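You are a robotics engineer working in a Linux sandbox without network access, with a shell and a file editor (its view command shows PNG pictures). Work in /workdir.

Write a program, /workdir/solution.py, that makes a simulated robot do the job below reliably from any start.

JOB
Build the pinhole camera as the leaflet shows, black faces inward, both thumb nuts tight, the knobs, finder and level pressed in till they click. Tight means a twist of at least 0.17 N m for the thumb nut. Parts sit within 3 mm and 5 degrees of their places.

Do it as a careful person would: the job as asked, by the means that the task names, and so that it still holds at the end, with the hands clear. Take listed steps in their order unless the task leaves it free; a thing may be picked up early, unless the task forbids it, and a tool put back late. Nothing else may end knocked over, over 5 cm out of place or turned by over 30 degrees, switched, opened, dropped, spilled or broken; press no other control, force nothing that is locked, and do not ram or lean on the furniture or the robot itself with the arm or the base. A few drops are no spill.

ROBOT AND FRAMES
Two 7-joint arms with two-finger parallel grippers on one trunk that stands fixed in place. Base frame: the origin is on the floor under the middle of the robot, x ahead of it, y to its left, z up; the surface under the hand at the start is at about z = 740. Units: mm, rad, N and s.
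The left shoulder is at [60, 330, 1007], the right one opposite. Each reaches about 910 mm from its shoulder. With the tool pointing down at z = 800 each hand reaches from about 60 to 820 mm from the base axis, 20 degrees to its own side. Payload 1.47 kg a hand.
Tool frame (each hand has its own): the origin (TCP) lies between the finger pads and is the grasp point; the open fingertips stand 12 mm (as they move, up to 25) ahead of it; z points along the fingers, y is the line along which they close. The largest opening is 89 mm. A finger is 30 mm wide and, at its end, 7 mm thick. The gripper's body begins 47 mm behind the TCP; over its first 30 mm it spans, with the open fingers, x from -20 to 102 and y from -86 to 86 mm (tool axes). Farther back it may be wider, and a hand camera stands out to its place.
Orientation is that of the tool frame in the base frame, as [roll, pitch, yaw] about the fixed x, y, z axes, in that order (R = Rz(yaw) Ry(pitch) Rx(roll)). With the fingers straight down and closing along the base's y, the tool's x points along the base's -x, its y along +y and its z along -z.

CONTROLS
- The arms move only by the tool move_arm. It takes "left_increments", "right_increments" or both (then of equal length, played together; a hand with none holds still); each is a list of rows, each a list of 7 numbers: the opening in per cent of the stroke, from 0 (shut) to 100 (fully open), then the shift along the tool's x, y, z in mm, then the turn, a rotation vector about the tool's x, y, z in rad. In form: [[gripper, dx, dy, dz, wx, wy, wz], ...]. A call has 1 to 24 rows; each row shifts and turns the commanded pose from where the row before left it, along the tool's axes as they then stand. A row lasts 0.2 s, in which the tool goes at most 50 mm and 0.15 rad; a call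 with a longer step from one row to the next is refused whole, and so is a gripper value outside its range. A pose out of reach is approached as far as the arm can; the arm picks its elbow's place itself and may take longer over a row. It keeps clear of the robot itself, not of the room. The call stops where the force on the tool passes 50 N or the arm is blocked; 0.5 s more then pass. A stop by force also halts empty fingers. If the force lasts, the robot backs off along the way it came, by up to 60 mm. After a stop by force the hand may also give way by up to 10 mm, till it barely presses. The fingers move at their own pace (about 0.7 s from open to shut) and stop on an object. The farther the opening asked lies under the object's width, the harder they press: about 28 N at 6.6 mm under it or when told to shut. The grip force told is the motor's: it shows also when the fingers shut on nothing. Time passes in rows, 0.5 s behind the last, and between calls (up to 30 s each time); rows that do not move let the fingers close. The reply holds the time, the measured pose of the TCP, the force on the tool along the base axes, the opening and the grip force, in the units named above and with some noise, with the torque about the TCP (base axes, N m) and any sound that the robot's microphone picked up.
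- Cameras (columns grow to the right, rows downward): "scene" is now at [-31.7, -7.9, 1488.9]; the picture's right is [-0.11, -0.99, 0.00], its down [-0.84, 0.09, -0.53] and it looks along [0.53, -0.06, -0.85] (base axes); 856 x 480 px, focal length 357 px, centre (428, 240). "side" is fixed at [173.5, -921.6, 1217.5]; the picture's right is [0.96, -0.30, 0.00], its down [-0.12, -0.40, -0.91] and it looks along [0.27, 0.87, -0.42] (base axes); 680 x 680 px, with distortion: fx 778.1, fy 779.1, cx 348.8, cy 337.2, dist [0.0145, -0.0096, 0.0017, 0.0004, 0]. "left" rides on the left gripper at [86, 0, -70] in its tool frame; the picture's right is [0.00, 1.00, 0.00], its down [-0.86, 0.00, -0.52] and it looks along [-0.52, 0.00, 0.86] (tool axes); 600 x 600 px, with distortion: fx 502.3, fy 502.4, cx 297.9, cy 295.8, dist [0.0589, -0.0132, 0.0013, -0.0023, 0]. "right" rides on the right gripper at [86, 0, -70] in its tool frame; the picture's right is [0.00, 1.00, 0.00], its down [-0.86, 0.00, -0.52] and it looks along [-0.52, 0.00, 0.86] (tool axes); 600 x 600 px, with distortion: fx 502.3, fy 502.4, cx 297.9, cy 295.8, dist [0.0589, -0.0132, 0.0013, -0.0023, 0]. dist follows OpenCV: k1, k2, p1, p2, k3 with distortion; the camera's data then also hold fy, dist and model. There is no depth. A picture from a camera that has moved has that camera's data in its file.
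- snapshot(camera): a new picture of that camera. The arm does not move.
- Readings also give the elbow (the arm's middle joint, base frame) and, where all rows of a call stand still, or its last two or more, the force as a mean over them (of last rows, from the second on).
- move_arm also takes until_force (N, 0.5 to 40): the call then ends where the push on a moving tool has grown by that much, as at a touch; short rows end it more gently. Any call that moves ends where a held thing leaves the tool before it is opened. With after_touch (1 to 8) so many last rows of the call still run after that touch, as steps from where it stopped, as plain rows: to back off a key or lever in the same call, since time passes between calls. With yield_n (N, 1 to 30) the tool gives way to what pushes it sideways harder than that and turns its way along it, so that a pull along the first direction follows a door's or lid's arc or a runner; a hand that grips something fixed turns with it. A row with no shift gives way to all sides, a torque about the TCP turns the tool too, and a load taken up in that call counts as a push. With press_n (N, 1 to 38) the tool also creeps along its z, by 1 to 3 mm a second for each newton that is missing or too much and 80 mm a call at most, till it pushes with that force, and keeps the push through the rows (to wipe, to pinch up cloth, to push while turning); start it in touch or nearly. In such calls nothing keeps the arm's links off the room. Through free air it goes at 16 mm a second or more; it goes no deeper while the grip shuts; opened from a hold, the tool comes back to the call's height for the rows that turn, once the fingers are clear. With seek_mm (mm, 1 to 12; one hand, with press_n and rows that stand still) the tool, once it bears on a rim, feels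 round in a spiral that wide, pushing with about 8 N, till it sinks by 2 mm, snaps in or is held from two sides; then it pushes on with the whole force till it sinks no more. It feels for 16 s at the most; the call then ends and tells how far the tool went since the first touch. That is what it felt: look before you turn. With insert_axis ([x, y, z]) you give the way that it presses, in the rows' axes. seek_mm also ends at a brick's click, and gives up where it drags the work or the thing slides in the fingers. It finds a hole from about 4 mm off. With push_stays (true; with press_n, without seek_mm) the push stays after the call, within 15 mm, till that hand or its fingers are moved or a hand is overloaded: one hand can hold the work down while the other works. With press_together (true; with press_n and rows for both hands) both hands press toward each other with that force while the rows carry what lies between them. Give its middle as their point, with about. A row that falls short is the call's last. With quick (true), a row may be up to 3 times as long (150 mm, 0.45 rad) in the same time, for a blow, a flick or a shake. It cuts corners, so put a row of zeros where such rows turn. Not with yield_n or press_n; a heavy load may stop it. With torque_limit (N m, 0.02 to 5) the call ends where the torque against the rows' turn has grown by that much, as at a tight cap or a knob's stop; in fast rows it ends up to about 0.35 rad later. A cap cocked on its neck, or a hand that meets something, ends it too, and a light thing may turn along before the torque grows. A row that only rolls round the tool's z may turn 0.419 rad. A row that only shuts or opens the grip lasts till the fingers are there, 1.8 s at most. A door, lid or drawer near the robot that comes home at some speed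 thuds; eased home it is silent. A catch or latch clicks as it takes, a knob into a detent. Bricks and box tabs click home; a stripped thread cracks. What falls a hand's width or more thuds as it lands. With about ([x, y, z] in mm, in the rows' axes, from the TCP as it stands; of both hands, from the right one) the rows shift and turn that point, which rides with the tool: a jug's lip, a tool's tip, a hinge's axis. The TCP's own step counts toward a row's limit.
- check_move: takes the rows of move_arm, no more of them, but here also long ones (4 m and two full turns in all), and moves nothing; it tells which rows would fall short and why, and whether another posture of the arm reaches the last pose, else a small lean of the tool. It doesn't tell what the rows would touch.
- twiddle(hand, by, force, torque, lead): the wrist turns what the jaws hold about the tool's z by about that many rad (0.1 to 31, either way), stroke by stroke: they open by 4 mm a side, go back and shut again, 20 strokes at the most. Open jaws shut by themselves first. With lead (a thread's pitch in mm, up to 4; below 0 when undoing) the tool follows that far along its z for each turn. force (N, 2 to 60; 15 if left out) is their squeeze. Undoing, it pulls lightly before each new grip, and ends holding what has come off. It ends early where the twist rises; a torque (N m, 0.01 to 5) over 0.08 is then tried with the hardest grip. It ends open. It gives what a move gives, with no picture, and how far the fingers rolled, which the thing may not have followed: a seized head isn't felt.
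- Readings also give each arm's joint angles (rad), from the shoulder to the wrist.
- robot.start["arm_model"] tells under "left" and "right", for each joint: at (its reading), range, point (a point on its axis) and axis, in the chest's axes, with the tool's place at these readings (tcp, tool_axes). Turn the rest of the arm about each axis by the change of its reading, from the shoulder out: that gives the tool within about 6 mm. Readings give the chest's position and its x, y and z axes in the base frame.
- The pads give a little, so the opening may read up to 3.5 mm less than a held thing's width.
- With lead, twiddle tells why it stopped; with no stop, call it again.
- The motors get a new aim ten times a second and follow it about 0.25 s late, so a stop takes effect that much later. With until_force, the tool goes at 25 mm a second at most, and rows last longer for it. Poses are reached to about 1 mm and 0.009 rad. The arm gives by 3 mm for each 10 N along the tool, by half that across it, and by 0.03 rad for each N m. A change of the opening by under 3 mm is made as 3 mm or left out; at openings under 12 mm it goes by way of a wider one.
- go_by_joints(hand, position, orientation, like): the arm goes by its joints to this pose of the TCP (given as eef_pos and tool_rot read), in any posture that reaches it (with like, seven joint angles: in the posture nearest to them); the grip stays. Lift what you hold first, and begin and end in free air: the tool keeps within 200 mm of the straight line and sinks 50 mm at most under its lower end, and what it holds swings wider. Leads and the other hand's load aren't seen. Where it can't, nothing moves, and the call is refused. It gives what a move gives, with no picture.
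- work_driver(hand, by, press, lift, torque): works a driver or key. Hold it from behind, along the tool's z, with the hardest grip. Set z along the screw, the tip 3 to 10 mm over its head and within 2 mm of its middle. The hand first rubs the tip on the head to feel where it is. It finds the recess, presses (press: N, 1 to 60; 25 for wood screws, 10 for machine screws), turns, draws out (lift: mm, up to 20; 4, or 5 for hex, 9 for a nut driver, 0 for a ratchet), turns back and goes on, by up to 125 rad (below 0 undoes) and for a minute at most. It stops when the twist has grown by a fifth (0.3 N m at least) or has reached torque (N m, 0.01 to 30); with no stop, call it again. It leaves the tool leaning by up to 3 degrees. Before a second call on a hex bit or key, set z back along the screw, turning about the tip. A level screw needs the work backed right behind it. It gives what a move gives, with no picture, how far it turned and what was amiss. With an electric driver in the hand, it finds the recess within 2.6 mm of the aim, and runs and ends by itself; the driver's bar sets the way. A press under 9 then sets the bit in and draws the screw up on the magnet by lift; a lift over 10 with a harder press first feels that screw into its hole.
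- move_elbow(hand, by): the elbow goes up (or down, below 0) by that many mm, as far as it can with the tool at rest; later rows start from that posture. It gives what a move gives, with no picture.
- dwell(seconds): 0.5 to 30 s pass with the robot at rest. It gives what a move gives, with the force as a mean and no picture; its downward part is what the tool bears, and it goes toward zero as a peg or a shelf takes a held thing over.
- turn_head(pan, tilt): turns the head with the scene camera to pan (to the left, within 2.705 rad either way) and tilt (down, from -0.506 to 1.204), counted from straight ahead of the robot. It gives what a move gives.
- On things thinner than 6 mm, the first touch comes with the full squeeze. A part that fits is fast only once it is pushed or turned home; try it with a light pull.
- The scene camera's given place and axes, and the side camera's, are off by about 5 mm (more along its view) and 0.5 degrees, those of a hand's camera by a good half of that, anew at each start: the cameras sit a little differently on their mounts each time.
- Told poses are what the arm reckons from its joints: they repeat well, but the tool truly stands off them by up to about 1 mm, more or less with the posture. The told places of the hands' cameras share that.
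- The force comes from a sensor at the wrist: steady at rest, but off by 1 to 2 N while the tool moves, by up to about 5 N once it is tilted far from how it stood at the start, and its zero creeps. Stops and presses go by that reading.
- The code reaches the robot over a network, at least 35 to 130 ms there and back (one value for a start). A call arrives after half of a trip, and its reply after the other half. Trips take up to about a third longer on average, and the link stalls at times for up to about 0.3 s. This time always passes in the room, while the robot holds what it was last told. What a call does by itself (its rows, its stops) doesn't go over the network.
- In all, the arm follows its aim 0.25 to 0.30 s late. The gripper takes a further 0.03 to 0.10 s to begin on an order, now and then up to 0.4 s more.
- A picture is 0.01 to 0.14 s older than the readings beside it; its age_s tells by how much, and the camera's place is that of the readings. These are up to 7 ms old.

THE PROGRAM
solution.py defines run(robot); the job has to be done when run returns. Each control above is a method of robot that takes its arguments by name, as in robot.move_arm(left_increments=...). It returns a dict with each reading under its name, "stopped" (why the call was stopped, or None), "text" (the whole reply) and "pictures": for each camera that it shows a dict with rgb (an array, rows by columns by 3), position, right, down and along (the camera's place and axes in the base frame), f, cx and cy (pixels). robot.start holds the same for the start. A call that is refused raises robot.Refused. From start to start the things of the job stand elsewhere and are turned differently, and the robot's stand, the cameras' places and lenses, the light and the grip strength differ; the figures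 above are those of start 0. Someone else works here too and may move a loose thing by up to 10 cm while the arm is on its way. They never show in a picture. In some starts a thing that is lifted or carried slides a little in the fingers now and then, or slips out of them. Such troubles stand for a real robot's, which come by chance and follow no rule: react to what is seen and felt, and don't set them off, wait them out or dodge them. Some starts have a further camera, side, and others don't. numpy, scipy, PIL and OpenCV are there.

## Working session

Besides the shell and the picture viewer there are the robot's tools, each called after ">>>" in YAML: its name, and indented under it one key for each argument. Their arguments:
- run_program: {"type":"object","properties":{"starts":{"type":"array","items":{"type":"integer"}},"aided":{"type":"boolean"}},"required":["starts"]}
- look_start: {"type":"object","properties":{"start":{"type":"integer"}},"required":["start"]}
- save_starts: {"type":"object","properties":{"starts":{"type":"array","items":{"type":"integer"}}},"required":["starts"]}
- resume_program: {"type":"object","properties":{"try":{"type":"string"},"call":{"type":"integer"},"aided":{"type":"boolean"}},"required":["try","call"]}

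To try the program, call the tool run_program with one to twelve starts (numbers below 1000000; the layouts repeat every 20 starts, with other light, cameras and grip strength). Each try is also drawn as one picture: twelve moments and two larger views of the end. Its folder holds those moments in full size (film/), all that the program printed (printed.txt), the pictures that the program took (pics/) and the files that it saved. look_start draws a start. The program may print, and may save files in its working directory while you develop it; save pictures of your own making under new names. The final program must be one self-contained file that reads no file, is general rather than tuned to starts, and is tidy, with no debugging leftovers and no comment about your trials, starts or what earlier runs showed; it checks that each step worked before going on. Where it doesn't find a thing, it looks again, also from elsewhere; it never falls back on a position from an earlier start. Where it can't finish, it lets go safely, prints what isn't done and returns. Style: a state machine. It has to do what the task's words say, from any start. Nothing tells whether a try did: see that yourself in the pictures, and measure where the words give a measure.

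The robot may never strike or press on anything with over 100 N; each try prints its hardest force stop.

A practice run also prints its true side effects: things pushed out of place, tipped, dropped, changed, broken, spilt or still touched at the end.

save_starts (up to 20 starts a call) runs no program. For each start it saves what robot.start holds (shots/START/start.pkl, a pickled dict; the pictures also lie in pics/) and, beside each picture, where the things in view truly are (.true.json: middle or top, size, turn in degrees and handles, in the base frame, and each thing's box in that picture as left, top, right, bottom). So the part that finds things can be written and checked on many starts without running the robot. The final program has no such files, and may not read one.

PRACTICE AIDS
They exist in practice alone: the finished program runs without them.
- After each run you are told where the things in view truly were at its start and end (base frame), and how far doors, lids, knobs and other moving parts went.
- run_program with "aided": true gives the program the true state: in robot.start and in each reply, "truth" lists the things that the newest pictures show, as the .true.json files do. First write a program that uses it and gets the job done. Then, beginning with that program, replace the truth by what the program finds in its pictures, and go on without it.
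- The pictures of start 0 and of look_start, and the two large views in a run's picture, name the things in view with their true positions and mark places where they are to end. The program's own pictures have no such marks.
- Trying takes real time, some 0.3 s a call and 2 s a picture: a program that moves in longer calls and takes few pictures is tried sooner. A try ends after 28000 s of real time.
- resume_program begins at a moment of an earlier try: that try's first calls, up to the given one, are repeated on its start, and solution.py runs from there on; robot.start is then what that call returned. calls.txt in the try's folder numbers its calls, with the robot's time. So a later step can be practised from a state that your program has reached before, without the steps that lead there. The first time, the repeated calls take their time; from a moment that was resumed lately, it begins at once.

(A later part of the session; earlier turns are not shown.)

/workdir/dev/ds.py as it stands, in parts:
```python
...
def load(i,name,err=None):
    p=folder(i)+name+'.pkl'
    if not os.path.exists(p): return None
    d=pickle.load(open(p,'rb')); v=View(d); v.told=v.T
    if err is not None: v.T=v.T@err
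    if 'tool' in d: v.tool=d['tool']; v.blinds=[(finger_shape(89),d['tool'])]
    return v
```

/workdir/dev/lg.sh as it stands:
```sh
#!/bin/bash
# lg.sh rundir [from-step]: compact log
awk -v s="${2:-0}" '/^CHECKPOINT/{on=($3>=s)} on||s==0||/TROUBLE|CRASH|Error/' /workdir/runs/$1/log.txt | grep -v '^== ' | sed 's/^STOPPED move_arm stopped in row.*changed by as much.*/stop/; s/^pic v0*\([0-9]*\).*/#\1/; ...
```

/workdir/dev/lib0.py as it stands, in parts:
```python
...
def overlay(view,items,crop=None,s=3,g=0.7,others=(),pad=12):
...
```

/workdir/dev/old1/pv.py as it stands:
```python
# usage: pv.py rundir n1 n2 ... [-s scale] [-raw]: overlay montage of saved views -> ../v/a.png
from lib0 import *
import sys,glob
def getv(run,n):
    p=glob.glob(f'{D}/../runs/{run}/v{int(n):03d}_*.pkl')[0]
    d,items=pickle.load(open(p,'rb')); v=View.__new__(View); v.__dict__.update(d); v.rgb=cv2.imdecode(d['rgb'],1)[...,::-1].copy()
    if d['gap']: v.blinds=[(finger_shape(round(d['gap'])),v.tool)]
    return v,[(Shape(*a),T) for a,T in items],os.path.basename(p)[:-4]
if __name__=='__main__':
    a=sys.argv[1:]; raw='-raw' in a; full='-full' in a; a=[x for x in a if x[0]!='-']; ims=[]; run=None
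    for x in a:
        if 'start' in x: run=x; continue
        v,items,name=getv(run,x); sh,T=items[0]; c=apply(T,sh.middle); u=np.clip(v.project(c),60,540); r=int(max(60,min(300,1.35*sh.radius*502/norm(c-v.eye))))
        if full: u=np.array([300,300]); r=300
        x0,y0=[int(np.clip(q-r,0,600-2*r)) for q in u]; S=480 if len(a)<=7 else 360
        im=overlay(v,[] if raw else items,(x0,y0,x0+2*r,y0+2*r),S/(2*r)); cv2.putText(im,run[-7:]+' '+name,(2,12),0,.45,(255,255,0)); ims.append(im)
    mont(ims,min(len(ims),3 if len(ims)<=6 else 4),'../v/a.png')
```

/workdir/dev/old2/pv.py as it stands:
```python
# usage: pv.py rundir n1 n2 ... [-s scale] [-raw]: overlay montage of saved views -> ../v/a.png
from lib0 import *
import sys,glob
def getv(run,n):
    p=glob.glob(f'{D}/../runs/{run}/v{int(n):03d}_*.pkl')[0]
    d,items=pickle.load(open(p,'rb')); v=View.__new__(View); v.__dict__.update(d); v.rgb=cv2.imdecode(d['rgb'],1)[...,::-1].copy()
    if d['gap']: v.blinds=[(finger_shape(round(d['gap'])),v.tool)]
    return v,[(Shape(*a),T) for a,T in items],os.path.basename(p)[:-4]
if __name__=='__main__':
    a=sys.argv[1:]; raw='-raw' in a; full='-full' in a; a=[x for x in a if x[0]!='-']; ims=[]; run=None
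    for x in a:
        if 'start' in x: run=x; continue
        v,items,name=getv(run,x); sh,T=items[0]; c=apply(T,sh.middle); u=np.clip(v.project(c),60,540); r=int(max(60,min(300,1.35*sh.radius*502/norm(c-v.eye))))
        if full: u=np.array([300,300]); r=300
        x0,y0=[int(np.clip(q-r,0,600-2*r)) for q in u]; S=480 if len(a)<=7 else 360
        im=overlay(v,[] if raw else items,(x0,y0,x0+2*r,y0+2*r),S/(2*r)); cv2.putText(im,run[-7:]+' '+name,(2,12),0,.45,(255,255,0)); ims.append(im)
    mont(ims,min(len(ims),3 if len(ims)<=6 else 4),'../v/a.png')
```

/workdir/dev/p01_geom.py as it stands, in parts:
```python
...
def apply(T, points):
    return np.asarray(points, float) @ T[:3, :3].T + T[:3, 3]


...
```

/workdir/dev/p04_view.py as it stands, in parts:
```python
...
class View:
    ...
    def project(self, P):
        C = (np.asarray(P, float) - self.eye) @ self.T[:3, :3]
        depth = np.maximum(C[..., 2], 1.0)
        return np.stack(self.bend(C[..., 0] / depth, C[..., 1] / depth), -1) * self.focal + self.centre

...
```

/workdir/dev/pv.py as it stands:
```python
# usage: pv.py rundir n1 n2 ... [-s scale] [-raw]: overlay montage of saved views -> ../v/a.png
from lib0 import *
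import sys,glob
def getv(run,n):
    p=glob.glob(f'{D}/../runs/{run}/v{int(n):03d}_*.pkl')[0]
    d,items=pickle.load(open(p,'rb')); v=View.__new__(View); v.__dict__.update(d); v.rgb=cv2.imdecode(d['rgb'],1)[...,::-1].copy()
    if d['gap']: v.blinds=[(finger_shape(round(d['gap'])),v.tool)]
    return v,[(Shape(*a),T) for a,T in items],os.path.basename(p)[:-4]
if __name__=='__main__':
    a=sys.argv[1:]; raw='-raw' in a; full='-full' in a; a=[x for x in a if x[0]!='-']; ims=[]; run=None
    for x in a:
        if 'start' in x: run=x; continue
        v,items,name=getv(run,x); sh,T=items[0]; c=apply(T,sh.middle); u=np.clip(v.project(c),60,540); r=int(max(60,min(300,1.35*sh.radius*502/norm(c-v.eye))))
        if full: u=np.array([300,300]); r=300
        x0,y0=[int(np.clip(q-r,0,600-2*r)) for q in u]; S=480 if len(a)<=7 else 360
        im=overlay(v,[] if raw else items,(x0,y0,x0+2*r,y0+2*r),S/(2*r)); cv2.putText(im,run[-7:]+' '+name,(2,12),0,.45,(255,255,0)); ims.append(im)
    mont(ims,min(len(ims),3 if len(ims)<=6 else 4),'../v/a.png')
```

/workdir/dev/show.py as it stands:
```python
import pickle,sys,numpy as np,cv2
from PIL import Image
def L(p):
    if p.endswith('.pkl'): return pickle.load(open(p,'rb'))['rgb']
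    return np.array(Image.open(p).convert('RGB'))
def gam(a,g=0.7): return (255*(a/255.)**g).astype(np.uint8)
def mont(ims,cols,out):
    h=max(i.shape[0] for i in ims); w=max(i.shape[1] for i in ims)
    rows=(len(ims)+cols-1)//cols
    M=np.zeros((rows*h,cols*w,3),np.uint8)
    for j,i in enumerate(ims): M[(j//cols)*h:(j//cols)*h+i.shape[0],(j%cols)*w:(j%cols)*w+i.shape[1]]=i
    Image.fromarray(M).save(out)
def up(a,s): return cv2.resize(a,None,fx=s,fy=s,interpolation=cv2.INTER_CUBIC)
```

```bash
cd /workdir/dev; cat p11_job.py
```

```text
# ---------------------------------------------------------------- the job as a state machine

CLICKS = ("knob", "level", "finder")
EASY, TRIES, PATIENCE = 6.5, 12, 7
NUT_TWIST, NUT_LEAD, NUT_START = 0.24, 0.8, 6.8


def next_aim(tried):
    """The likeliest offset of a hole that was missed at the offsets tried (tool's x, y)."""
    cells = np.array(grid(np.arange(-4, 4.1, 0.25), np.arange(-3, 3.1, 0.25)))
    belief = (1 + ((cells / (1.0, 0.6)) ** 2).sum(1)) ** -2
    for miss in tried:
        belief *= 1 - 0.92 * np.exp(-(((cells - miss) / 0.6) ** 2).sum(1) ** 2)
    near = np.linalg.norm(cells[:, None] - cells, axis=2) < 0.55
    return cells[(near @ belief).argmax()]


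class Job(Cell):
    """Each state is a method that does its work and returns the next state.

    step is the leaflet's step at hand, thing the part for it and plan the way to take it. target
    is where the part is to go: its seat (in the base's frame), or the table when staging.
    slack lists the steps whose nuts are run down but not tight yet.
    """

    def __init__(self, robot):
        super().__init__(robot)
        self.overview, self.head = [], None
        self.step = self.thing = self.plan = self.seat = self.target = self.last_seen = None
        self.staging, self.tried, self.slack, self.shunned = False, [], [], set()
        self.troubles = self.stagings = self.presses = 0

    @property
    def arm(self):
        return self.plan.arm

    @property
    def kind(self):
        return KINDS[STEPS[self.step][0]]

    def run(self, state):
        while state:
            note("==", state.__name__)  #D
            try:
                state = state()
            except (Trouble, self.robot.Refused) as trouble:
                print(f"{state.__name__}: {trouble}")
                note("TROUBLE", state.__name__, trouble)  #D
                self.troubles += 1
                state = self.recover if self.troubles < PATIENCE + 4 else None

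    # Finding out how things stand

    def survey(self):
        """Pictures of the whole table, and a first look for the base."""
        order = sorted(self.arms, key=lambda arm: -arm.side * arm.T[1, 3])
        self.overview, self.bench = [], Bench()
        for arm in order:
            self.park(arm)
            self.overview.append((arm, arm.look()))
        for arm in order:
            middle = (490 + 60 * (-1) ** self.troubles * min(self.troubles, 1), arm.side * 120, TABLE)
            if self.travel(arm, arm.viewpoint(middle, 540 - 25 * self.troubles, -arm.side * 0.2)):
                self.overview.append((arm, arm.look()))
            self.park(arm)
        self.head = self.head_view()
        self.bench.survey([view for _, view in self.overview], self.head, ("leaflet", "tray", "rack", "base"))
        if self.bench.missing("base"):
            raise Trouble("the base isn't found")
        return self.set_up

    def set_up(self):
        """Calibrates both hands on the base and reads the table with them."""
        for arm in self.arms:
            self.calibrate(arm)
        for arm, view in self.overview:
            view.T = view.tool @ arm.mount
        self.bench.things = [self.bench.base]
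        self.bench.survey([view for _, view in self.overview], self.head, ("leaflet", "tray", "rack") + LOOSE)
        self.look_for(LOOSE)
        self.surveyed = True
        return self.choose

    def choose(self):
        """Takes up the leaflet's next step, with the nearest part for it."""
        todo = [step for step in range(len(STEPS)) if step not in self.bench.built]
        if self.slack and STEPS[todo[0]][0] != "thumb nut":
            if self.step < todo[0]: self.step = todo[0]; checkpoint(self); self.step -= 1  #D
            return self.tighten
        if not todo:
            return self.finish
        if todo[0] != self.step:
            self.step, self.shunned, self.last_seen = todo[0], set(), None
            self.troubles = self.stagings = 0
            checkpoint(self)  #D
        seat = (self.bench.base.T @ STEPS[self.step][1])[:3, 3]
        things = self.bench.named(self.kind.name)
        if not things or self.last_seen is not None:
            return self.search
        self.thing = min(things, key=lambda thing: norm(thing.middle - seat))
        return self.make_plan if self.thing.slotted and self.kind.spin != 1 and not self.troubles else self.inspect

    def search(self):
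        """Looks for a part whose place isn't known, first where it was last seen."""
        first, self.last_seen = self.last_seen, None
        self.look_for([self.kind.name], first)
        if not self.bench.named(self.kind.name):
            raise Trouble(f"no {self.kind.name} is found")
        return self.choose

    def inspect(self):
        """A close look at the part, to tell how it lies."""
        thing, views, find = self.thing, [], None
        arms = sorted(self.arms, key=lambda arm: 150 * arm.parked - arm.side * thing.middle[1])
        for leans in ((0.4, 0.6, 0.15), (0.6, 0.8, 0.3)):
            looks = (self.view_of(arm, thing.middle, 190 + thing.kind.shape.radius, leans, None, (thing,), views)
                     for arm in arms)
            views = views + list(itertools.islice(filter(None, looks), 1))
            if views:
                find = self.bench.refind(thing, views, True)
                show("inspect", views[-1], find, thing)  #D
            if find and find.merit > 1.4 and find.support > 0.68:
                break
        if find:
            thing.T = find.T
            return self.make_plan
        self.bench.things.remove(thing)
        self.bench.mistakes.append((thing.kind, thing.middle))
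        self.last_seen = thing.middle
        raise Trouble(f"the {thing.kind.name} isn't where it was seen")

    # Taking a part

    def make_plan(self):
        """Chooses hand and grasp: straight to the seat, or else by way of the table."""
        kind, bench = self.kind, self.bench
        solids, seat = bench.solids(self.thing), bench.base.T @ STEPS[self.step][1]
        picks = Sites(alike(kind, self.thing.T), solids)
        seats = Sites([seat @ likeness for likeness in kind.likenesses()], solids, kind.fall,
                      steepest=0.04 if kind.name == "thumb nut" else STEEPEST)
        costs = {arm: 0.4 * arm.parked for arm in self.arms}
        plan = direct = self.first_possible(plans(kind, picks, seats, costs))
        if self.stagings < 4 and (direct is None or direct.cost > EASY):
            limit, onward = direct.cost - 2.5 if direct else np.inf, {}

            def leads_on(first):
                key = first.place.part.tobytes()
                if key not in onward and len(onward) < 6:
                    onward[key] = next(plans(kind, Sites(alike(kind, first.place.part), solids), seats, costs), None)
                return onward.get(key) and onward[key].cost < limit

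            firsts = list(itertools.islice(plans(kind, picks, stages(self.thing, bench), costs), 30))
            plan = self.first_possible(filter(leads_on, firsts)) or direct or self.first_possible(firsts)
        if plan is None:
            self.shunned = set()
            raise Trouble(f"no way to take the {kind.name}")
        self.plan, self.staging, self.target = plan, plan is not direct, plan.place.part
        self.seat = inv(bench.base.T) @ plan.place.part
        note("plan", kind.name, "STAGE" * self.staging, plan.arm.hand, plan.cost, "tip", apply(plan.grasp.G, (0, 0, tip_at(plan.grasp.width))), "tilts", tilts(plan.pick.tool) * 57.3, tilts(plan.place.tool) * 57.3, "gap", plan.pick.gap, "early", plan.place.early)  #D
        return self.approach

    def first_possible(self, candidates):
        """The first of some plans that the arm can go through, by the robot's own word."""
        refused = set()
        for plan in candidates:
            if plan.sort not in self.shunned | refused:
                if self.within_reach(plan):
                    return plan
                refused.add(plan.sort)
                if len(refused) == 10:
                    break
        return None

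    def approach(self):
        """Goes to the part with the fingers just wide enough, and looks at it once more."""
        arm, pick, thing = self.arm, self.plan.pick, self.thing
        arm.grip = 100 * pick.gap / STROKE
        if not self.travel(arm, pick.tool @ shift(z=-BACK_OFF)) or not arm.reaches([pick.tool]):
            self.shunned.add(self.plan.sort)
            return self.make_plan
        view = arm.look()
        find = self.bench.refind(thing, [view], False)
        show("approach", view, find, thing)  #D
        if not find:
            raise Trouble(f"the {self.kind.name} isn't seen before the fingers")
        found = spun_like(self.kind, find.T, thing.T)
        change, thing.T = found @ inv(thing.T), found
        far, angle = apart(change @ pick.part, pick.part)
        if far > 7 or angle > 0.15:
            raise Trouble(f"the {self.kind.name} doesn't lie as it did")
        pick.part, pick.tool = change @ pick.part, change @ pick.tool
        return self.grip

    def grip(self):
        arm, pick, grasp = self.arm, self.plan.pick, self.plan.grasp
        arm.follow(backed(pick.tool, BACK_OFF - 5))
        if not arm.follow([pick.tool], until_force=8) and apart(arm.T, pick.tool)[0] > 2:
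            self.shunned.add(self.plan.sort)
            raise Trouble("the fingers met something")
        arm.settle(pick.tool, (0, 0, 15))
        arm.set_gap(0)
        note("gap", arm.gap, grasp.width, arm.force)  #D
        if not -min(3.0, 0.6 * grasp.width) < arm.gap - grasp.width < 1.5:
            arm.set_gap(pick.gap)
            raise Trouble("the grip missed")
        miss = inv(arm.T) @ pick.tool
        arm.load = self.kind.shape, pose(miss[:3, 3] * (1, 0, 1), rot(rotvec(miss) * (0, 1, 0))) @ inv(grasp.G)
        arm.load_width = min(arm.gap, grasp.width)
        self.bench.things.remove(self.thing)
        if not arm.follow([cleared(arm.aim, arm.balls(), self.obstacles())], stride=16):
            raise Trouble(f"the {self.kind.name} can't be lifted")
        return self.carry

    # Setting it in place

    def over_target(self, height):
        """The tool's pose that holds the part so high over where it is to go."""
        return raised(self.target @ inv(self.arm.load[1]), height)

    def foot(self):
        """The middle of the held part's lower end in the tool frame."""
        shape = self.kind.shape
        return apply(inv(self.over_target(0)), self.target[:3, 3] - shape.lowest(self.target[:3, :3]) * UP)

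    def height(self):
        return self.arm.T[2, 3] - self.over_target(0)[2, 3]

    def offset(self):
        """How far the part's foot is from over its place, across and along the jaws."""
        return self.sideways() @ (apply(self.arm.T, self.foot()) - apply(self.over_target(0), self.foot()))

    def sideways(self):
        across = unit(self.arm.T[:3, 1] * (1, 1, 0))
        return np.array([cross(across, UP), across])

    def sight(self, doubt=False):
        """Measures the part in the fingers and the camera under it in one picture."""
        arm = self.arm
        view = arm.look()
        if doubt:
            self.measure_load(arm, view)
        else:
            arm.load = arm.load[0], self.fit_load(arm, view, arm.load[1])[0]
        held = [(arm.load[0], view.tool @ arm.load[1])]
        if not self.staging:
            if not self.locate_base(view, held):
                self.find_base(arm)
            self.target = self.locate_host(view, self.kind.hosts, held) @ self.seat
        show("sight", view, held + [self.bench.base.solid])  #D

    def carry(self):
        """Brings the part over its place, which may have moved meanwhile."""
        arm = self.arm
        for _ in range(4):
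            if not self.travel(arm, cleared(self.over_target(0), arm.balls(), self.obstacles())):
                self.shunned.add(self.plan.sort)
                raise Trouble(f"no way to carry the {self.kind.name}")
            self.sight(True)
            if norm(self.offset()) < 20:
                return self.set_down if self.staging else self.align
        raise Trouble("the camera isn't made out")

    def set_down(self):
        """Stands the part on the table, to be taken again in another way."""
        arm = self.arm
        arm.follow([self.over_target(self.height()), self.over_target(14)], stride=20)
        arm.settle(self.over_target(14), within=3)
        self.lower(-5, 3)
        self.thing, self.stagings = Thing(self.kind, self.target), self.stagings + 1
        self.shunned = set()
        self.let_go()
        self.bench.things.append(self.thing)
        return self.inspect

    def align(self):
        arm, hover = self.arm, self.kind.entry[0] + 4
        arm.follow([self.over_target(self.height()), self.over_target(min(self.height(), hover + 10))], stride=20)
        arm.follow([self.over_target(hover)], rest=1, until_force=5)
        for _ in range(3):
            self.sight()
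            goal = self.over_target(hover)
            far = apart(goal, arm.T)[0]
            if far > 15:
                return self.carry
            arm.settle(goal, self.foot())
            if far < 2.5:
                break
        self.tried, self.rig.clicked = [], False
        note("aligned", self.offset(), rotvec(inv(self.target) @ arm.T @ arm.load[1]) * 57.3)  #D
        return self.insert

    def lower(self, end, force=6):
        """Lowers the part to a height over its place, slowly where it meets something."""
        arm, path = self.arm, []
        start = height = self.height()
        while height > end:
            slow = any(-2 < height - mark < 5 for mark in (*self.kind.entry, 0))
            height = max(height - (1.4 if slow else 4), end)
            path.append(raised(arm.aim, height - start))
        if path:
            arm.follow(path, until_force=force)
        note("lowered", self.height(), self.offset(), arm.force)  #D
        return self.height()

    def insert(self):
        early = self.plan.place.early
        height = self.lower(early or -2)
        if self.kind.name == "thumb nut":
            return self.unjam if height > NUT_START else self.run_down
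        if self.kind.name in CLICKS:
            return self.unjam if height > self.kind.entry[0] - 1.2 else self.release
        return self.unjam if height > max(early + 1.5, 4) else self.release

    def unjam(self):
        """Lifts a part that has met a rim and tries again, with a new look or a little aside."""
        arm, height = self.arm, self.height()
        if len(self.tried) == TRIES:
            raise Trouble(f"the {self.kind.name} sticks {height:.1f} mm over its seat")
        mark = min(self.kind.entry, key=lambda mark: abs(mark - height))
        if 1.5 < abs(mark - height) < 5:
            arm.load, height = (arm.load[0], inv(arm.T) @ raised(arm.T @ arm.load[1], mark - height)), mark
        touched = arm.T
        arm.follow([raised(arm.aim, 3)], rest=1)
        if len(self.tried) % 4 == 0:
            self.sight(height > self.kind.entry[0] - 3)
        self.tried.append(self.offset() + self.sideways() @ (apply(touched, self.foot()) - apply(arm.T, self.foot())))
        aside = next_aim(self.tried)
        arm.settle(pose(aside @ self.sideways()) @ self.over_target(height + 3), self.foot())
        note("retry", len(self.tried), "missed", self.tried[-1], "aim", aside)  #D
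        return self.insert

    def let_go(self):
        arm = self.arm
        arm.load = None
        arm.set_gap(self.plan.place.gap)
        arm.follow(backed(arm.aim, 30), stride=10)
        arm.grip = max(arm.grip, 60)
        arm.follow([raised(arm.aim, 25)], rest=1)

    def release(self):
        self.let_go()
        self.presses = 0
        return self.press if self.kind.name in CLICKS else self.verify

    # Fastening and checking it

    def run_down(self):
        """Spins the nut down its post till it meets the top plate."""
        arm = self.arm
        arm.load = None
        for _ in range(4):
            reply = arm.call("twiddle", hand=arm.hand, by=20.0, force=15, torque=0.06, lead=NUT_LEAD)
            if reply["stopped"]:
                break
        self.plan.place.gap = arm.gap
        return self.release

    def tighten(self):
        """One hand holds the camera down by one nut while the other turns the other nut tight."""
        bench, step = self.bench, self.slack[0]
        seat = STEPS[step][1]
        near, far = (apply(bench.base.T, seat[:3, 3] * (k, 1, 1)) for k in (1, -1))
        arms = sorted(self.arms, key=lambda arm: arm.side * (far - near)[1])
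        for arm, helper, needed in ((*arms, True), (*arms[::-1], True), (*arms, False), (*arms[::-1], False)):
            over = self.plumb(arm, near + (4 + tip_at(25)) * UP, 40)
            arm.grip = 100 * 40 / STROKE
            if self.travel(arm, raised(over, 35)) and (self.hold_down(helper, far + 14 * UP, over) or not needed):
                break
        else:
            raise Trouble("no way to the thumb nut")
        if not self.locate_base(arm.look()):
            raise Trouble("the camera isn't made out")
        over = pose(apply(bench.base.T, seat[:3, 3]) - near) @ over
        if not arm.follow([raised(over, 30), over], until_force=8):
            raise Trouble("the fingers met something")
        arm.settle(over)
        reply = arm.call("twiddle", hand=arm.hand, by=8.0, force=30, torque=NUT_TWIST, lead=NUT_LEAD / 8)
        for each in (arm, helper):
            each.follow([raised(each.aim, 40 * (not each.parked))], stride=15)
        if "torque" not in (reply["stopped"] or ""):
            raise Trouble("the thumb nut isn't tight yet")
        self.slack.remove(step)
        return self.choose

    def press(self):
        """Presses the part home with the shut fingertips."""
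        arm, shape = self.arm, self.kind.shape
        tool, arm.grip = self.plumb(arm, self.target[:3, 3] + (shape.hi[2] + tip_at(0)) * UP, 0), 0.0
        self.bench.things.append(Thing(self.kind, raised(self.target, min(self.kind.entry[0], 15))))
        moved = self.travel(arm, raised(tool, 24))
        self.bench.things.pop()
        if not moved:
            raise Trouble(f"no way to press the {self.kind.name}")
        self.presses += 1
        arm.follow([raised(tool, lift) for lift in (19, 15, 12, 9, 6, 4, 2, 0, -1)], until_force=4)
        note("touch", arm.T[2, 3] - tool[2, 3])  #D
        if arm.T[2, 3] - tool[2, 3] < 8:
            arm.play([[0.0] * 7] * 8, press_n=18 + 10 * self.presses if self.kind.name in CLICKS else 8)
        note("pressed", arm.T[2, 3] - tool[2, 3], arm.force)  #D
        arm.follow([raised(tool, 25)], stride=10)
        arm.grip = 60
        arm.follow([raised(tool, 55)], rest=1)
        return self.verify

    def verify(self):
        """Looks whether the part sits on its seat, if need be from a second side."""
        bench, shape, view = self.bench, self.kind.shape, self.arm.look()
        clicked = self.kind.name not in CLICKS or self.rig.clicked
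        for second in (False, True):
            if second:
                top = self.target[:3, 3] + shape.hi[2] * UP
                view = self.view_of(self.arm, top, 190, (0.6, 0.4), None, (bench.base,), [view]) or view
            self.locate_base(view, [(shape, self.target)])
            seat = bench.base.T @ self.seat
            T, share, count = fit(shape, seat, [view], (0.5, 0.5, 2, 0.005, 0.005, 0.01), about=seat[:3, 3],
                                  others=[bench.base.solid], reaches=COARSE[1:])
            note("verify", (inv(seat) @ T)[:3, 3], rotvec(inv(seat) @ T) * 57.3, share, count)  #D
            show("verify", view, [(shape, T), bench.base.solid])  #D
            if share > 0.42 and apart(seat, T)[0] < 2.7 and (clicked or self.presses > 1):
                bench.build(self.step)
                self.slack += [self.step] * (self.kind.name == "thumb nut")
                return self.choose
        if self.presses < 1 + (self.kind.name in CLICKS) and self.kind.name != "thumb nut":
            return self.press
        self.last_seen = seat[:3, 3]
        raise Trouble(f"the {self.kind.name} isn't seen on its seat")

    # When something has gone wrong, and at the end

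    def recover(self):
        """Frees the hands and takes the step up anew, or gives up."""
        if self.plan and self.bench.missing(self.kind.name) > 0 and self.last_seen is None:
            self.last_seen = self.arm.T[:3, 3]
        for arm in self.arms:
            if arm.load:
                self.put_down(arm)
            elif not arm.parked:
                self.withdraw(arm)
        if self.troubles >= PATIENCE:
            return self.finish
        return self.choose if self.surveyed else self.survey

    def put_down(self, arm):
        """Sets the part in the fingers on a free spot of the table."""
        shape, H = arm.load
        arm.follow([cleared(arm.aim, arm.balls(), self.obstacles())], stride=10)
        T = arm.T @ H
        for spot, _ in free_spots(self.kind, self.bench, self.bench.solids()):
            self.target = pose((*(spot - T[:3, :3] @ shape.middle)[:2], TABLE + shape.lowest(T[:3, :3])), T[:3, :3])
            if self.travel(arm, self.over_target(25)):
                break
        self.lower(-5, 3)
        self.last_seen = arm.T[:3, 3]
        self.let_go()

    def finish(self):
        """Takes both hands clear and says what is left to do."""
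        left = [name for step, (name, _) in enumerate(STEPS) if step not in self.bench.built]
        left += ["tightening a thumb nut"] * len(self.slack)
        print("Not done: " + ", ".join(left) if left else "The camera is built.")
        self.troubles = 2 * PATIENCE
        for arm in self.arms:
            self.park(arm)


def run(robot):
    job = Job(robot)
    job.run(job.survey)
```

```bash
cd /workdir/dev; cat dbg.py build.py; python pv.py 022_start5 24 26 28 30 33 37
```

```text
# ---- development only
import pickle, time, os, traceback, re
_LOG=open('log.txt','a'); _N=[0,0,0.0]; _T0=time.time()
def _f(a):
    if isinstance(a,(float,np.floating)): return f'{a:.2f}'
    if isinstance(a,np.ndarray): return '['+' '.join(f'{x:.1f}' for x in a.ravel())+']'
    if isinstance(a,(list,tuple)): return '('+' '.join(map(_f,a))+')'
    return str(a)
def note(*a):
    if a[0]=='==': a=a+(f'call {_N[0]} t {_N[2]:.0f} real {time.time()-_T0:.0f}',)
    print(*map(_f,a),file=_LOG,flush=True)
def show(tag,view,items,thing=None):
    if thing is not None:
        ok=items; f=ok or _JOB[0].bench.doubt; items=[(f.kind.shape,f.T)]
        note(tag,thing.kind.name,'moved' if ok else 'NOT FOUND',f.middle-thing.middle,apart(f.T,thing.T)[1]*57.3,'zz',f.T[2,2],'merit',f.merit,f.purity,f.support,f.halo)
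    _N[1]+=1
    d=dict({k:v for k,v in view.__dict__.items() if k not in('tones','ridges')},blinds=[],rgb=cv2.imencode('.webp',view.rgb[...,::-1],[cv2.IMWRITE_WEBP_QUALITY,95])[1])
    d['gap']=view.blinds[0][0].boxes[3,0,1]*2+3.2 if view.blinds else 0
    pickle.dump((d,[((sh.solids,sh.discs,sh.lines,sh.step),T) for sh,T in items]),open(f'v{_N[1]:03d}_{tag}.pkl','wb'))
    note('pic',f'v{_N[1]:03d}_{tag}')
class _Proxy:
    def __init__(self,r): self.r=r; self.start=r.start; self.Refused=r.Refused
    def __getattr__(self,name):
        f=getattr(self.r,name)
        def g(**k):
            _N[0]+=1
            r=f(**k)
            if 'time' in r: _N[2]=r['time']
            if r.get('stopped'): note('STOPPED',name,r['stopped'])
            for key in r:
                if 'sound' in key or 'hear' in key: note('SOUND',key,r[key])
            x={k:r[k] for k in r if not re.search("eef_pos|tool_rot|ft_force|mean force|moment|finger_gap|gripper_force|joint|elbow|chest|head pan|^time|^text|^pictures|^stopped|heard|truth",k)}
            if x and name not in("snapshot","check_move") and (name!="move_arm" or "seek_mm" in k or "torque_limit" in k): note("TEXT",x)
            return r
        return g
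VERBOSE=True
def checkpoint(job):
    if _N[0]==0 and RESUME: return
    b=job.bench; _JOB[0]=job
    d=dict(things=[(t.kind.name,t.T,t.slotted) for t in b.things],clutter=[(sh.hi[0],T) for sh,T in b.clutter],table=b.table,built=b.built,slack=job.slack,
        arms=[{k:v for k,v in a.__dict__.items() if k not in('rig','chain','load')} for a in job.arms],start=_START)
    pickle.dump(d,open(f'ck{job.step:02d}.pkl','wb')); note('CHECKPOINT step',job.step,STEPS[job.step][0],'call',_N[0])
def restore(robot,path):
    d=pickle.load(open(path,'rb')); now=robot.start; robot.start=d['start']; job=Job(robot); b=job.bench
    _START.update(d['start'])
    for n,T,s in d['things']: b.things.append(Thing(KINDS[n],T)); b.things[-1].slotted=s
    b.clutter=[(Shape([cyl(2*r,(0,100),'print')],step=30),T) for r,T in d['clutter']]; b.table=d['table']; [b.build(s) for s in d['built']]; job.surveyed=True; job.slack=d.get('slack',[]); _JOB[0]=job
    for a,x in zip(job.arms,d['arms']): a.__dict__.update(x)
    return job
_START={}; _JOB=[None]
RESUME=None
def run(robot):
    robot=_Proxy(robot)
    try:
        if RESUME:
            job=restore(robot,RESUME); job.run(job.choose)
        else:
            _START.update({k:robot.start[k] for k in robot.start.keys() if k not in('pictures','truth')})
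            _START['pictures']={h:{k:(np.zeros((2,2,3),np.uint8) if k=='rgb' else robot.start['pictures'][h][k]) for k in robot.start['pictures'][h].keys()} for h in HANDS}
            _JOB[0]=job=Job(robot); job.run(job.survey)
    except Exception:
        note('CRASH',traceback.format_exc()); print('CRASH')
import sys,glob,re,os
D=os.path.dirname(os.path.abspath(__file__))
s=''
for f in sorted(glob.glob(D+'/p[01][0-9]_*.py')): s=s.rstrip('\n')+('\n\n\n' if s else '')+open(f).read()
s=s.replace('#COLOURS\n',open(D+'/colours.py').read()).rstrip('\n')+'\n'
if 'final' in sys.argv: s=''.join(l for l in s.splitlines(True) if not l.rstrip().endswith('#D'))
else:
    s+=open(D+'/dbg.py').read()
    for a in sys.argv[1:]: s+='\n'+(open(D+'/'+a).read() if a.endswith('.py') else a)+'\n'
compile(s,'s','exec'); open(D+'/../solution.py','w').write(s); print(len(s.splitlines()),'lines')
```

View /workdir/v/a.png

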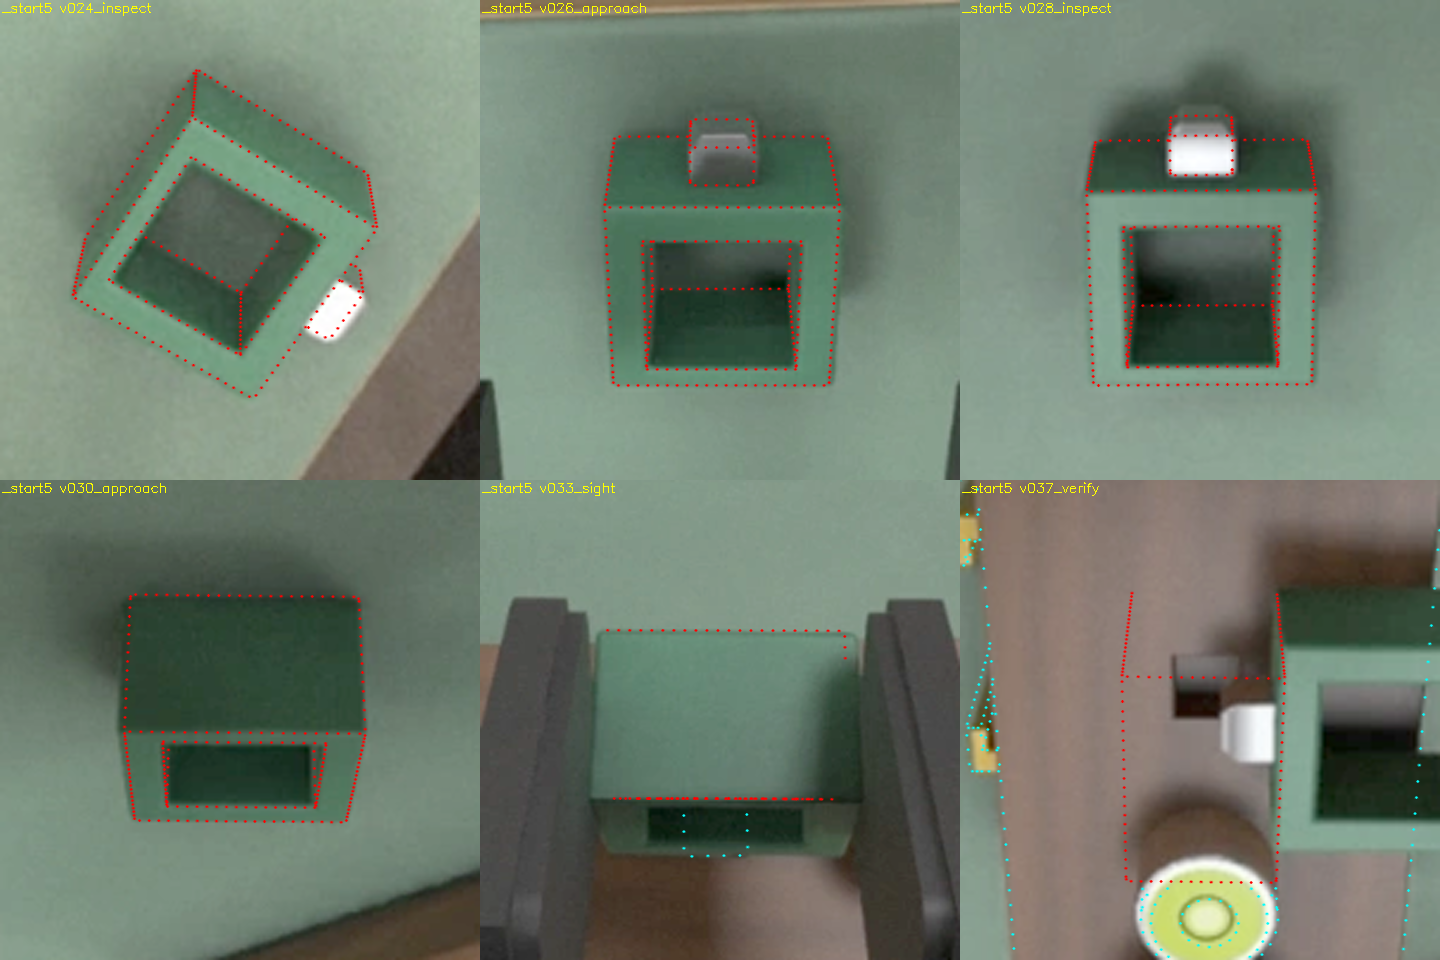

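```bash
cd /workdir/dev; ./lg.sh 022_start5 17 200 | head -c 5000
```

```text
|CK step 17 finder call 136|told apart (0.70 -3.21)|inspect finder moved [-1.0 3.4 -4.4] 90.68 zz 0.00 merit 1.70 0.93 0.77 -1.07|#24|plan finder  right 8.61 tip [0.0 -4.6 19.6] tilts 44.89 45.00 gap 43 early 0.00|TROUBLE approach the right arm was stopped on its way|leaning 0.73 0.76 (0.47 0.02)|inspect finder moved [0.1 0.2 -0.0] 0.32 zz -0.00 merit 1.68 0.94 0.73 -0.92|#25|plan finder STAGE right 1.70 tip [0.0 7.0 13.0] tilts 0.06 0.00 gap 43 early 0.00|approach finder moved [0.5 0.2 0.0] 0.20 zz 0.00 merit 1.47 0.87 0.60 -0.82|#26|gap 28.10 27 [-0.1 0.4 0.4]|load [-0.3 0.1 0.1] -0.19 0.63|loose [-0.6 0.1 0.5] -0.84 0.65|#27|stop|lowered -0.12 [-0.5 -0.1] [-0.9 1.2 1.0]|leaning 0.56 0.60 (1.82 0.06)|told apart (3.13 0.00)|inspect finder moved [-0.7 0.9 0.0] 0.23 zz -0.00 merit 1.40 0.84 0.56 -0.86|#28|leaning 0.63 0.64 (0.15 0.02)|told apart (3.19 -5.29)|inspect finder moved [-0.7 0.9 -0.0] 0.19 zz 0.00 merit 1.44 0.81 0.63 -0.75|#29|plan finder  right 6.56 tip [0.0 0.5 23.7] tilts 30.00 60.00 gap 43 early 2.00|approach finder moved [-0.6 0.2 0.0] 0.58 zz 0.00 merit 1.62 0.93 0.71 -0.38|#30|gap 28.10 27 [-0.3 0.4 0.9]|load [-0.6 -0.0 -0.0] -0.15 0.57|loose [-10.9 -0.1 5.8] 14.21 0.93|#31|load [-0.0 -0.0 0.0] 0.00 0.51|load [-0.0 -0.1 -0.0] -0.01 0.92|#32|SLID|base [1.2 0.5 0.0] 0.61 0.57|host [0.0 -0.1 -0.0] -0.07 0.68|#33|load [-0.1 -0.0 0.0] -0.00 0.90|base [-0.0 -0.1 -0.0] 0.12 0.59|host [0.0 -0.2 -0.0] -0.05 0.83|#34|aligned [-0.1 0.3] [0.1 0.1 0.2]|lowered 2.14 [-0.1 0.4] [-0.1 0.7 0.4]|touch -1.13|pressed -8.03 [-6.9 -4.1 26.9]|base [0.3 -0.2 0.0] -0.23 0.55|base moved? [0.3 -0.3 0.0] 0.55|verify [0.2 0.3 -2.6] [-0.1 0.0 0.1] 0.18 207|#35|base [0.3 0.6 0.0] 0.16 0.59|verify [0.0 0.2 0.6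] [-0.3 -0.0 -0.4] 0.20 247|#36|touch -0.83|pressed -8.33 [-8.6 -9.0 37.9]|base [-0.0 -0.3 -0.0] -0.02 0.55|verify [0.2 -0.8 -1.0] [0.3 0.1 -0.5] 0.39 122|#37|base [0.1 -0.2 0.0] -0.17 0.51|base moved? [0.1 -0.1 0.0] 0.51|verify [0.2 0.3 2.2] [-0.2 -0.1 0.2] 0.20 254|#38|TROUBLE verify the finder isn't seen on its seat|base [-0.2 -0.2 0.0] 0.07 0.67|seek finder [192.0 161.7 755.3] -1.00 0.91 0.59 0.32|#39|leaning 0.14 0.17 (2.50 0.14)|inspect finder NOT FOUND [-5.6 8.1 -6.4] 90.01 zz -0.00 merit 0.80 0.66 0.14 -0.46|#40|leaning 0.16 0.18 (0.68 0.08)|inspect finder moved [-14.8 7.8 -6.4] 90.01 zz 0.00 merit 1.10 0.94 0.16 -0.89|#41|plan finder  right 6.58 tip [0.0 -7.6 15.6] tilts 45.00 45.00 gap 43 early 2.00|approach finder NOT FOUND [-24.9 2.2 -0.0] 0.09 zz 0.00 merit -0.76 -0.97 0.21 -0.97|#42|TROUBLE approach the finder isn't seen before the fingers|leaning 0.24 0.30 (1.35 0.06)|told apart (0.05 -1.78)|inspect finder NOT FOUND [8.6 -2.2 0.0] 0.30 zz 0.00 merit 0.24 0.00 0.24 -0.60|#43|leaning 0.19 0.20 (0.47 0.01)|inspect finder moved [-2.4 5.8 0.0] 0.26 zz 0.00 merit 1.00 0.81 0.19 -0.81|#44|plan finder  right 6.58 tip [0.0 -7.6 15.6] tilts 44.96 45.00 gap 43 early 2.00|approach finder NOT FOUND [-23.4 5.0 -0.0] 0.49 zz 0.00 merit -0.75 -0.96 0.21 -0.97|#45|TROUBLE approach the finder isn't seen before the fingers|no route left [174.9 169.5 861.9]|no route left [177.7 170.3 861.9]|no route left [172.0 170.2 861.9]|leaning 0.20 0.22 (0.24 0.07)|told apart (-28.33 -32.41)|inspect finder NOT FOUND [10.5 6.3 -0.0] 1.05 zz 0.00 merit 0.11 0.00 0.20 -0.26|#46|leaning 0.17 0.20 (1.08 0.04)|told apart (-26.47 -27.62)|inspect finder NOT FOUND [-0.4 0.2 0.0] 0.58 zz 0.00 merit 0.17 0.00 0.17 -0.74|#47|TROUBLE inspect the finder isn't where it was seen|#48|#49|seek finder [470.3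 143.3 755.3] 1.00 0.84 0.54 0.64|#50|leaning 0.26 0.25 (2.31 0.08)|inspect finder NOT FOUND [-8.0 1.8 -0.0] 0.32 zz 1.00 merit -0.71 -0.98 0.26 -0.96|#51|leaning 0.22 0.23 (2.37 0.09)|inspect finder NOT FOUND [-8.1 1.7 -0.0] 0.57 zz 1.00 merit -0.74 -0.97 0.22 -0.94|#52|TROUBLE inspect the finder isn't where it was seen|base [-0.4 -0.2 0.0] 0.05 0.57|seek finder [444.6 105.4 841.0] 0.00 1.58 0.84 0.74|#53|leaning 0.75 0.77 (0.43 0.02)|inspect finder moved [0.3 -0.0 0.0] 0.74 zz 0.00 merit 1.60 0.85 0.75 -1.29|#54|plan finder  right 7.18 tip [0.0 1.7 24.7] tilts 29.84 60.00 gap 43 early 2.00|approach finder moved [-0.8 0.9 0.0] 0.20 zz 0.00 merit 1.58 0.82 0.77 -0.71|#55|gap 28.10 27 [-0.5 0.2 0.2]|load [0.1 0.4 -0.0] -0.26 0.58|loose [-10.3 -0.0 5.6] 14.06 0.92|#56|load [0.1 0.0 0.0] -0.11 0.56|load [-0.0 0.0 0.0] 0.01 0.91|#57|SLID|base [0.0 1.0 -0.0] 0.22 0.54|base moved? [0.0 1.0 -0.0] 0.54|host [0.1 -0.4 -0.0] -0.09 0.57|#58|load [-0.1 0.0 -0.0] -0.07 0.84|base [0.3 -0.4 0.0] -0.10 0.60|host [0.0 -0.3 0.0] -0.02 0.76|#59|aligned [-0.1 0.2] [0.0 -0.1 -0.2]|lowered 1.43 [0.2 -0.3] [-0.4 0.8 0.0]|touch -0.83|pressed -7.93 [-8.0 -6.2 27.9]|base [0.1 0.1 0.0] -0.21 0.54|base moved? [0.1 0.1 0.0] 0.54|verify [-0.1 0.6 -0.7] [-0.1 -0.1 -0.2] 0.09 213|#60|base [0.1 -0.1 0.0] 0.16 0.58|verify [0.1 0.6 -0.2] [-0.2 -0.0 -0.3] 0.20 238|#61|touch -0.33|STOPPED move_arm stopped in row 6 (right hand): the force on the tool passed its limit at 50 N (the readin
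```

```bash
cd /workdir/dev; python - <<'E'
from pv import *
ims=[]
for n in (31,32,56):
    v,items,name=getv('022_start5',n)
    for k in (0,1):
        sh,T=items[1]; c=apply(T,sh.middle); u=np.clip(v.project(c),60,540); r=100
        x0,y0=[int(np.clip(q-r,0,600-2*r)) for q in u]
        ims.append(overlay(v,[items[k]],(x0,y0,x0+2*r,y0+2*r),480/(2*r)))
mont([ims[i] for i in (0,2,4,1,3,5)],3,'../v/a.png')
E
```

```text
(no output)
```

View /workdir/v/a.png

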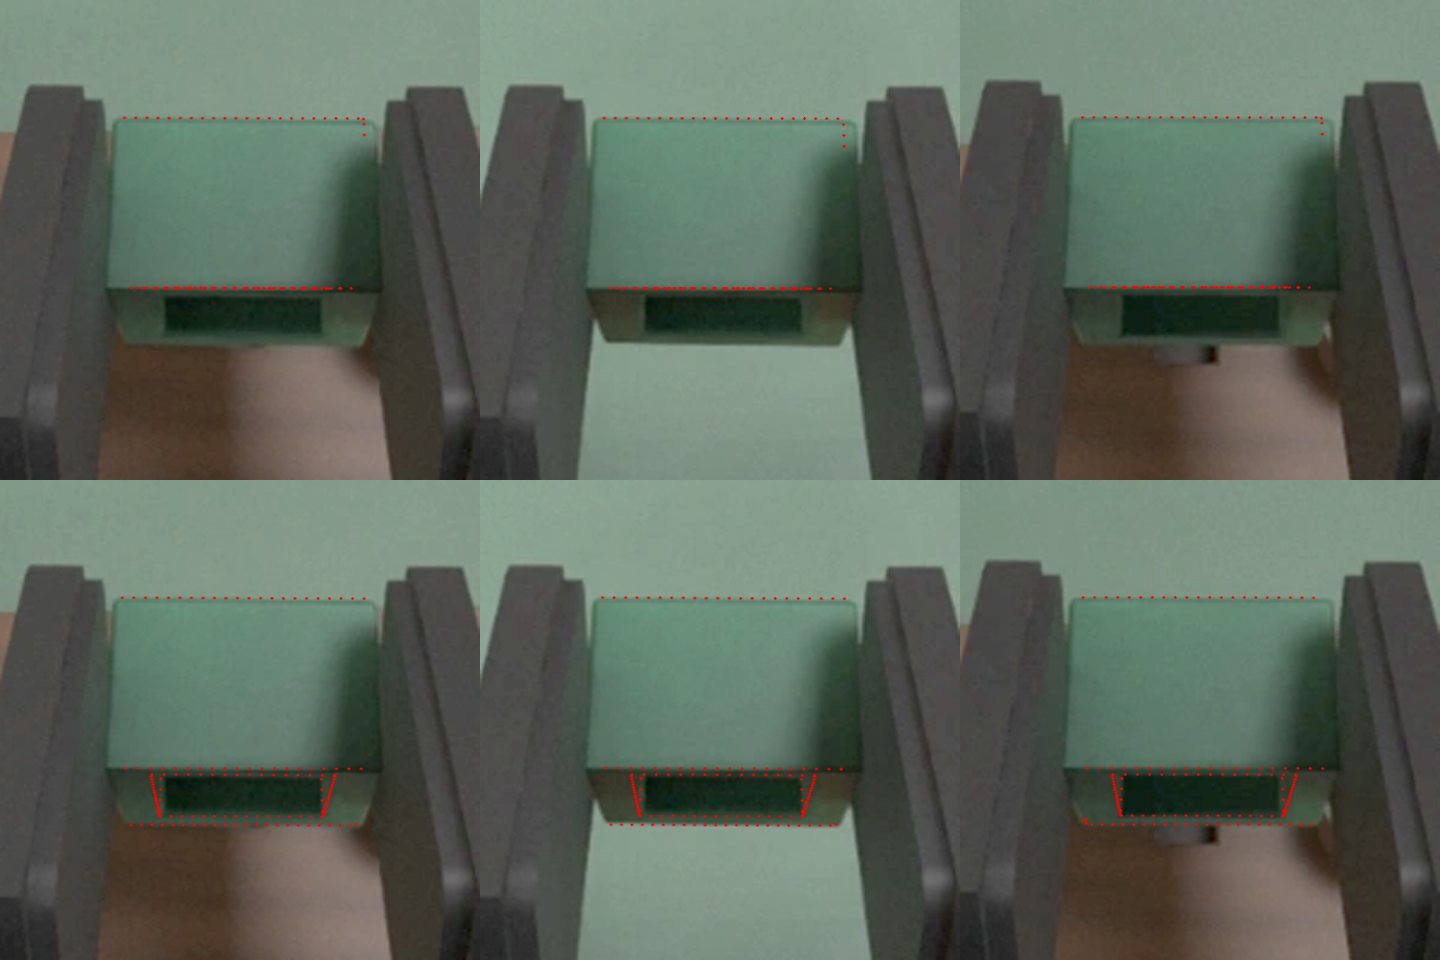

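```bash
cd /workdir/dev; cat lib0.py | head -80; cat /tmp/k5.py; python - <<'E'
import json,glob
for f in sorted(glob.glob('/workdir/shots/5/pics/*scene*.true.json')+glob.glob('/workdir/shots/5/*.true.json'))[:1]:
    d=json.load(open(f))
    for t in (d if isinstance(d,list) else d.get('things',d)):
        s=json.dumps(t)
        if 'finder' in s or 'shutter' in s: print(s[:400])
E
```

```text
import pickle, os
D=os.path.dirname(os.path.abspath(__file__))
for f in ('p00_head','p01_geom','p02_shape','p03_parts','p04_view','p05_find','p06_arm','p07_route','p08_bench','p09_plan'):
    exec(compile(open(f'{D}/{f}.py').read(),f,'exec'))
from show import *
def note(*a): pass
if os.path.exists(f'{D}/colours.py'): exec(open(f'{D}/colours.py').read())
np.set_printoptions(precision=2,suppress=True,linewidth=160)
def LV(p,err=None): return View(pickle.load(open(p,'rb')),err)
def overlay(view,items,crop=None,s=3,g=0.7,others=(),pad=12):
    pts=[]
    for k,(sh,T) in enumerate(items):
        P,Dd=view.outline(sh,T,[it for j,it in enumerate(items) if j!=k]+list(others))
        pts.append(view.project(apply(T,P)))
    if crop is None:
        a=np.vstack(pts); crop=(max(0,int(a[:,0].min())-pad),max(0,int(a[:,1].min())-pad),int(a[:,0].max())+pad,int(a[:,1].max())+pad)
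    x0,y0,x1,y1=crop
    im=np.ascontiguousarray(up(gam(view.rgb[y0:y1,x0:x1],g),s))
    cols=[(255,0,0),(0,255,255),(255,255,0),(255,0,255),(0,255,0),(80,80,255)]
    for k,uv in enumerate(pts):
        for u,v in uv:
            cv2.circle(im,(int(((u-x0+.5)*s-.5)*16),int(((v-y0+.5)*s-.5)*16)),12,cols[k%6],-1,cv2.LINE_AA,4)
    return im

def bundle(build,params,free,views,T,freedom,mount=np.zeros(6),mount_sd=None,view_sd=None,reaches=(8,5,3,3),others=(),psd=3.0,verbose=True,frame=np.eye(3)):
    """joint fit of model parameters, pose, mount error, and per-view offsets"""
    params=dict(params); p0=dict(params); T0=T; tot=np.zeros(6); m=np.array(mount,float); m0=m.copy(); nv=len(views); vo=np.zeros((nv,6))
    about=T[:3,3].copy(); nf=len(free)
    sd=np.concatenate([np.full(nf,psd),freedom,mount_sd if mount_sd is not None else np.zeros(6),np.tile(view_sd if view_sd is not None else np.zeros(6),nv)])
    stiff=1/np.maximum(sd,1e-7)**2
    def setv():
        for k,v in enumerate(views):
            v.T=twist(vo[k],np.eye(3),about)@v.told@pose(m[:3],rot(m[3:]))
    setv()
    for reach in reaches:
      for width in (0.6*reach,0.35*reach):
        sh=build(**params); shs=[build(**{**params,k:params[k]+1e-4}) for k in free]
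        x=np.concatenate([[params[k]-p0[k] for k in free],tot,m-m0,vo.ravel()])
        H=np.diag(stiff); b=stiff*x; res=[]
        for k,v in enumerate(views):
            tr=Track(v,sh,T,others,reach)
            if not len(tr.P): continue
            W,miss,w,g=tr.match(T,width)
            eye=apply(inv(T),v.eye); P=sh.edges(eye)[0]
            from scipy.spatial import cKDTree
            J=np.zeros((len(W),len(sd)))
            for j,s2 in enumerate(shs):
                P2=s2.edges(eye)[0]; dd,ix=cKDTree(P2).query(tr.P)
                dP=(P2[ix]-tr.P)/1e-4; dP[dd>1e-2]=0
                J[:,j]=((dP@T[:3,:3].T)*g).sum(1)
            J[:,nf:nf+6]=np.hstack([g@frame,cross(W-about,g)@frame])
            R=v.T[:3,:3]
            J[:,nf+6:nf+12]=-np.hstack([g@R,cross(W-v.eye,g)@R])
            J[:,nf+12+6*k:nf+18+6*k]=-np.hstack([g,cross(W-about,g)])
            ww=w/(0.4*width)**2/3
            H+=(J.T*ww)@J; b+=J.T@(ww*miss); res.append((np.sqrt((w*miss**2).sum()/w.sum()),w.mean()))
        dx=-np.linalg.solve(H,b)
        for j,k in enumerate(free): params[k]+=dx[j]
        tot+=dx[nf:nf+6]; m+=dx[nf+6:nf+12]; vo+=dx[nf+12:].reshape(nv,6)
        T=twist(tot,frame,about)@T0; setv()
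    if verbose:
        C=np.sqrt(np.diag(np.linalg.inv(H)))
        print(', '.join(f'{k}={params[k]:.2f}' for j,k in enumerate(free)))
        print('pose',T[:3,3],np.degrees(rotvec(T)),'mount',m[:3],np.degrees(m[3:]),'rms,q',np.mean(res,0))
    return params,T,m,vo
import inspect
def defaults(f): return {k:v.default for k,v in inspect.signature(f).parameters.items()}
def M6(m): return pose(m[:3],rot(m[3:]))
def yawp(p,deg): return pose(p,rot((0,0,math.radians(deg))))
VS=[.5,.5,.5,.0007,.0007,.0007]
import sys; sys.path.insert(0,'/workdir/dev')
from pv import *
def run(build,params,free,ids,freedom):
    vs=[getv(r,n) for r,n in ids]; T=vs[0][1][0][1]; vs=[v[0] for v in vs]
    for v in vs: v.told=v.T.copy()
    return vs,bundle(build,params,free,vs,T,freedom,view_sd=np.array([.4,.4,.3,0,0,0]),psd=1.0,reaches=(6,4,3,3))
def lev(D,H,d,h,r,hr): return Shape([cyl(D,(0,H),'steel'),cyl(d,(H,h),'lime'),cyl(4,(-5,0),'steel')],[hole(0,0,hr,r,paint='lime')],step=1.2)
vs,out=run(lev,dict(D=18.2,H=12,d=15.5,h=13.2,r=7.2,hr=13.3),['D','H','d','h','r','hr'],[('021_start5',n) for n in (18,19,21,22,24,25)],(2,2,.01,0,0,0))
print(out[0]); sh=lev(**out[0]); T=out[1]; ims=[]
for v in vs[:4]:
    u=v.project(apply(T,sh.middle)).astype(int); r=40
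    ims.append(overlay(v,[(sh,T)],(u[0]-r,u[1]-r,u[0]+r,u[1]+r),5))
mont(ims,4,'/workdir/v/a.png')
{"name": "sliding shutter", "centre": [467.0, 290.0, 792.0], "size": [30.0, 8.0, 96.0], "yaw": -83.0, "tilt": 2, "foot_top_z": [744.0, 840.0], "box": [332, 199, 350, 217]}
```

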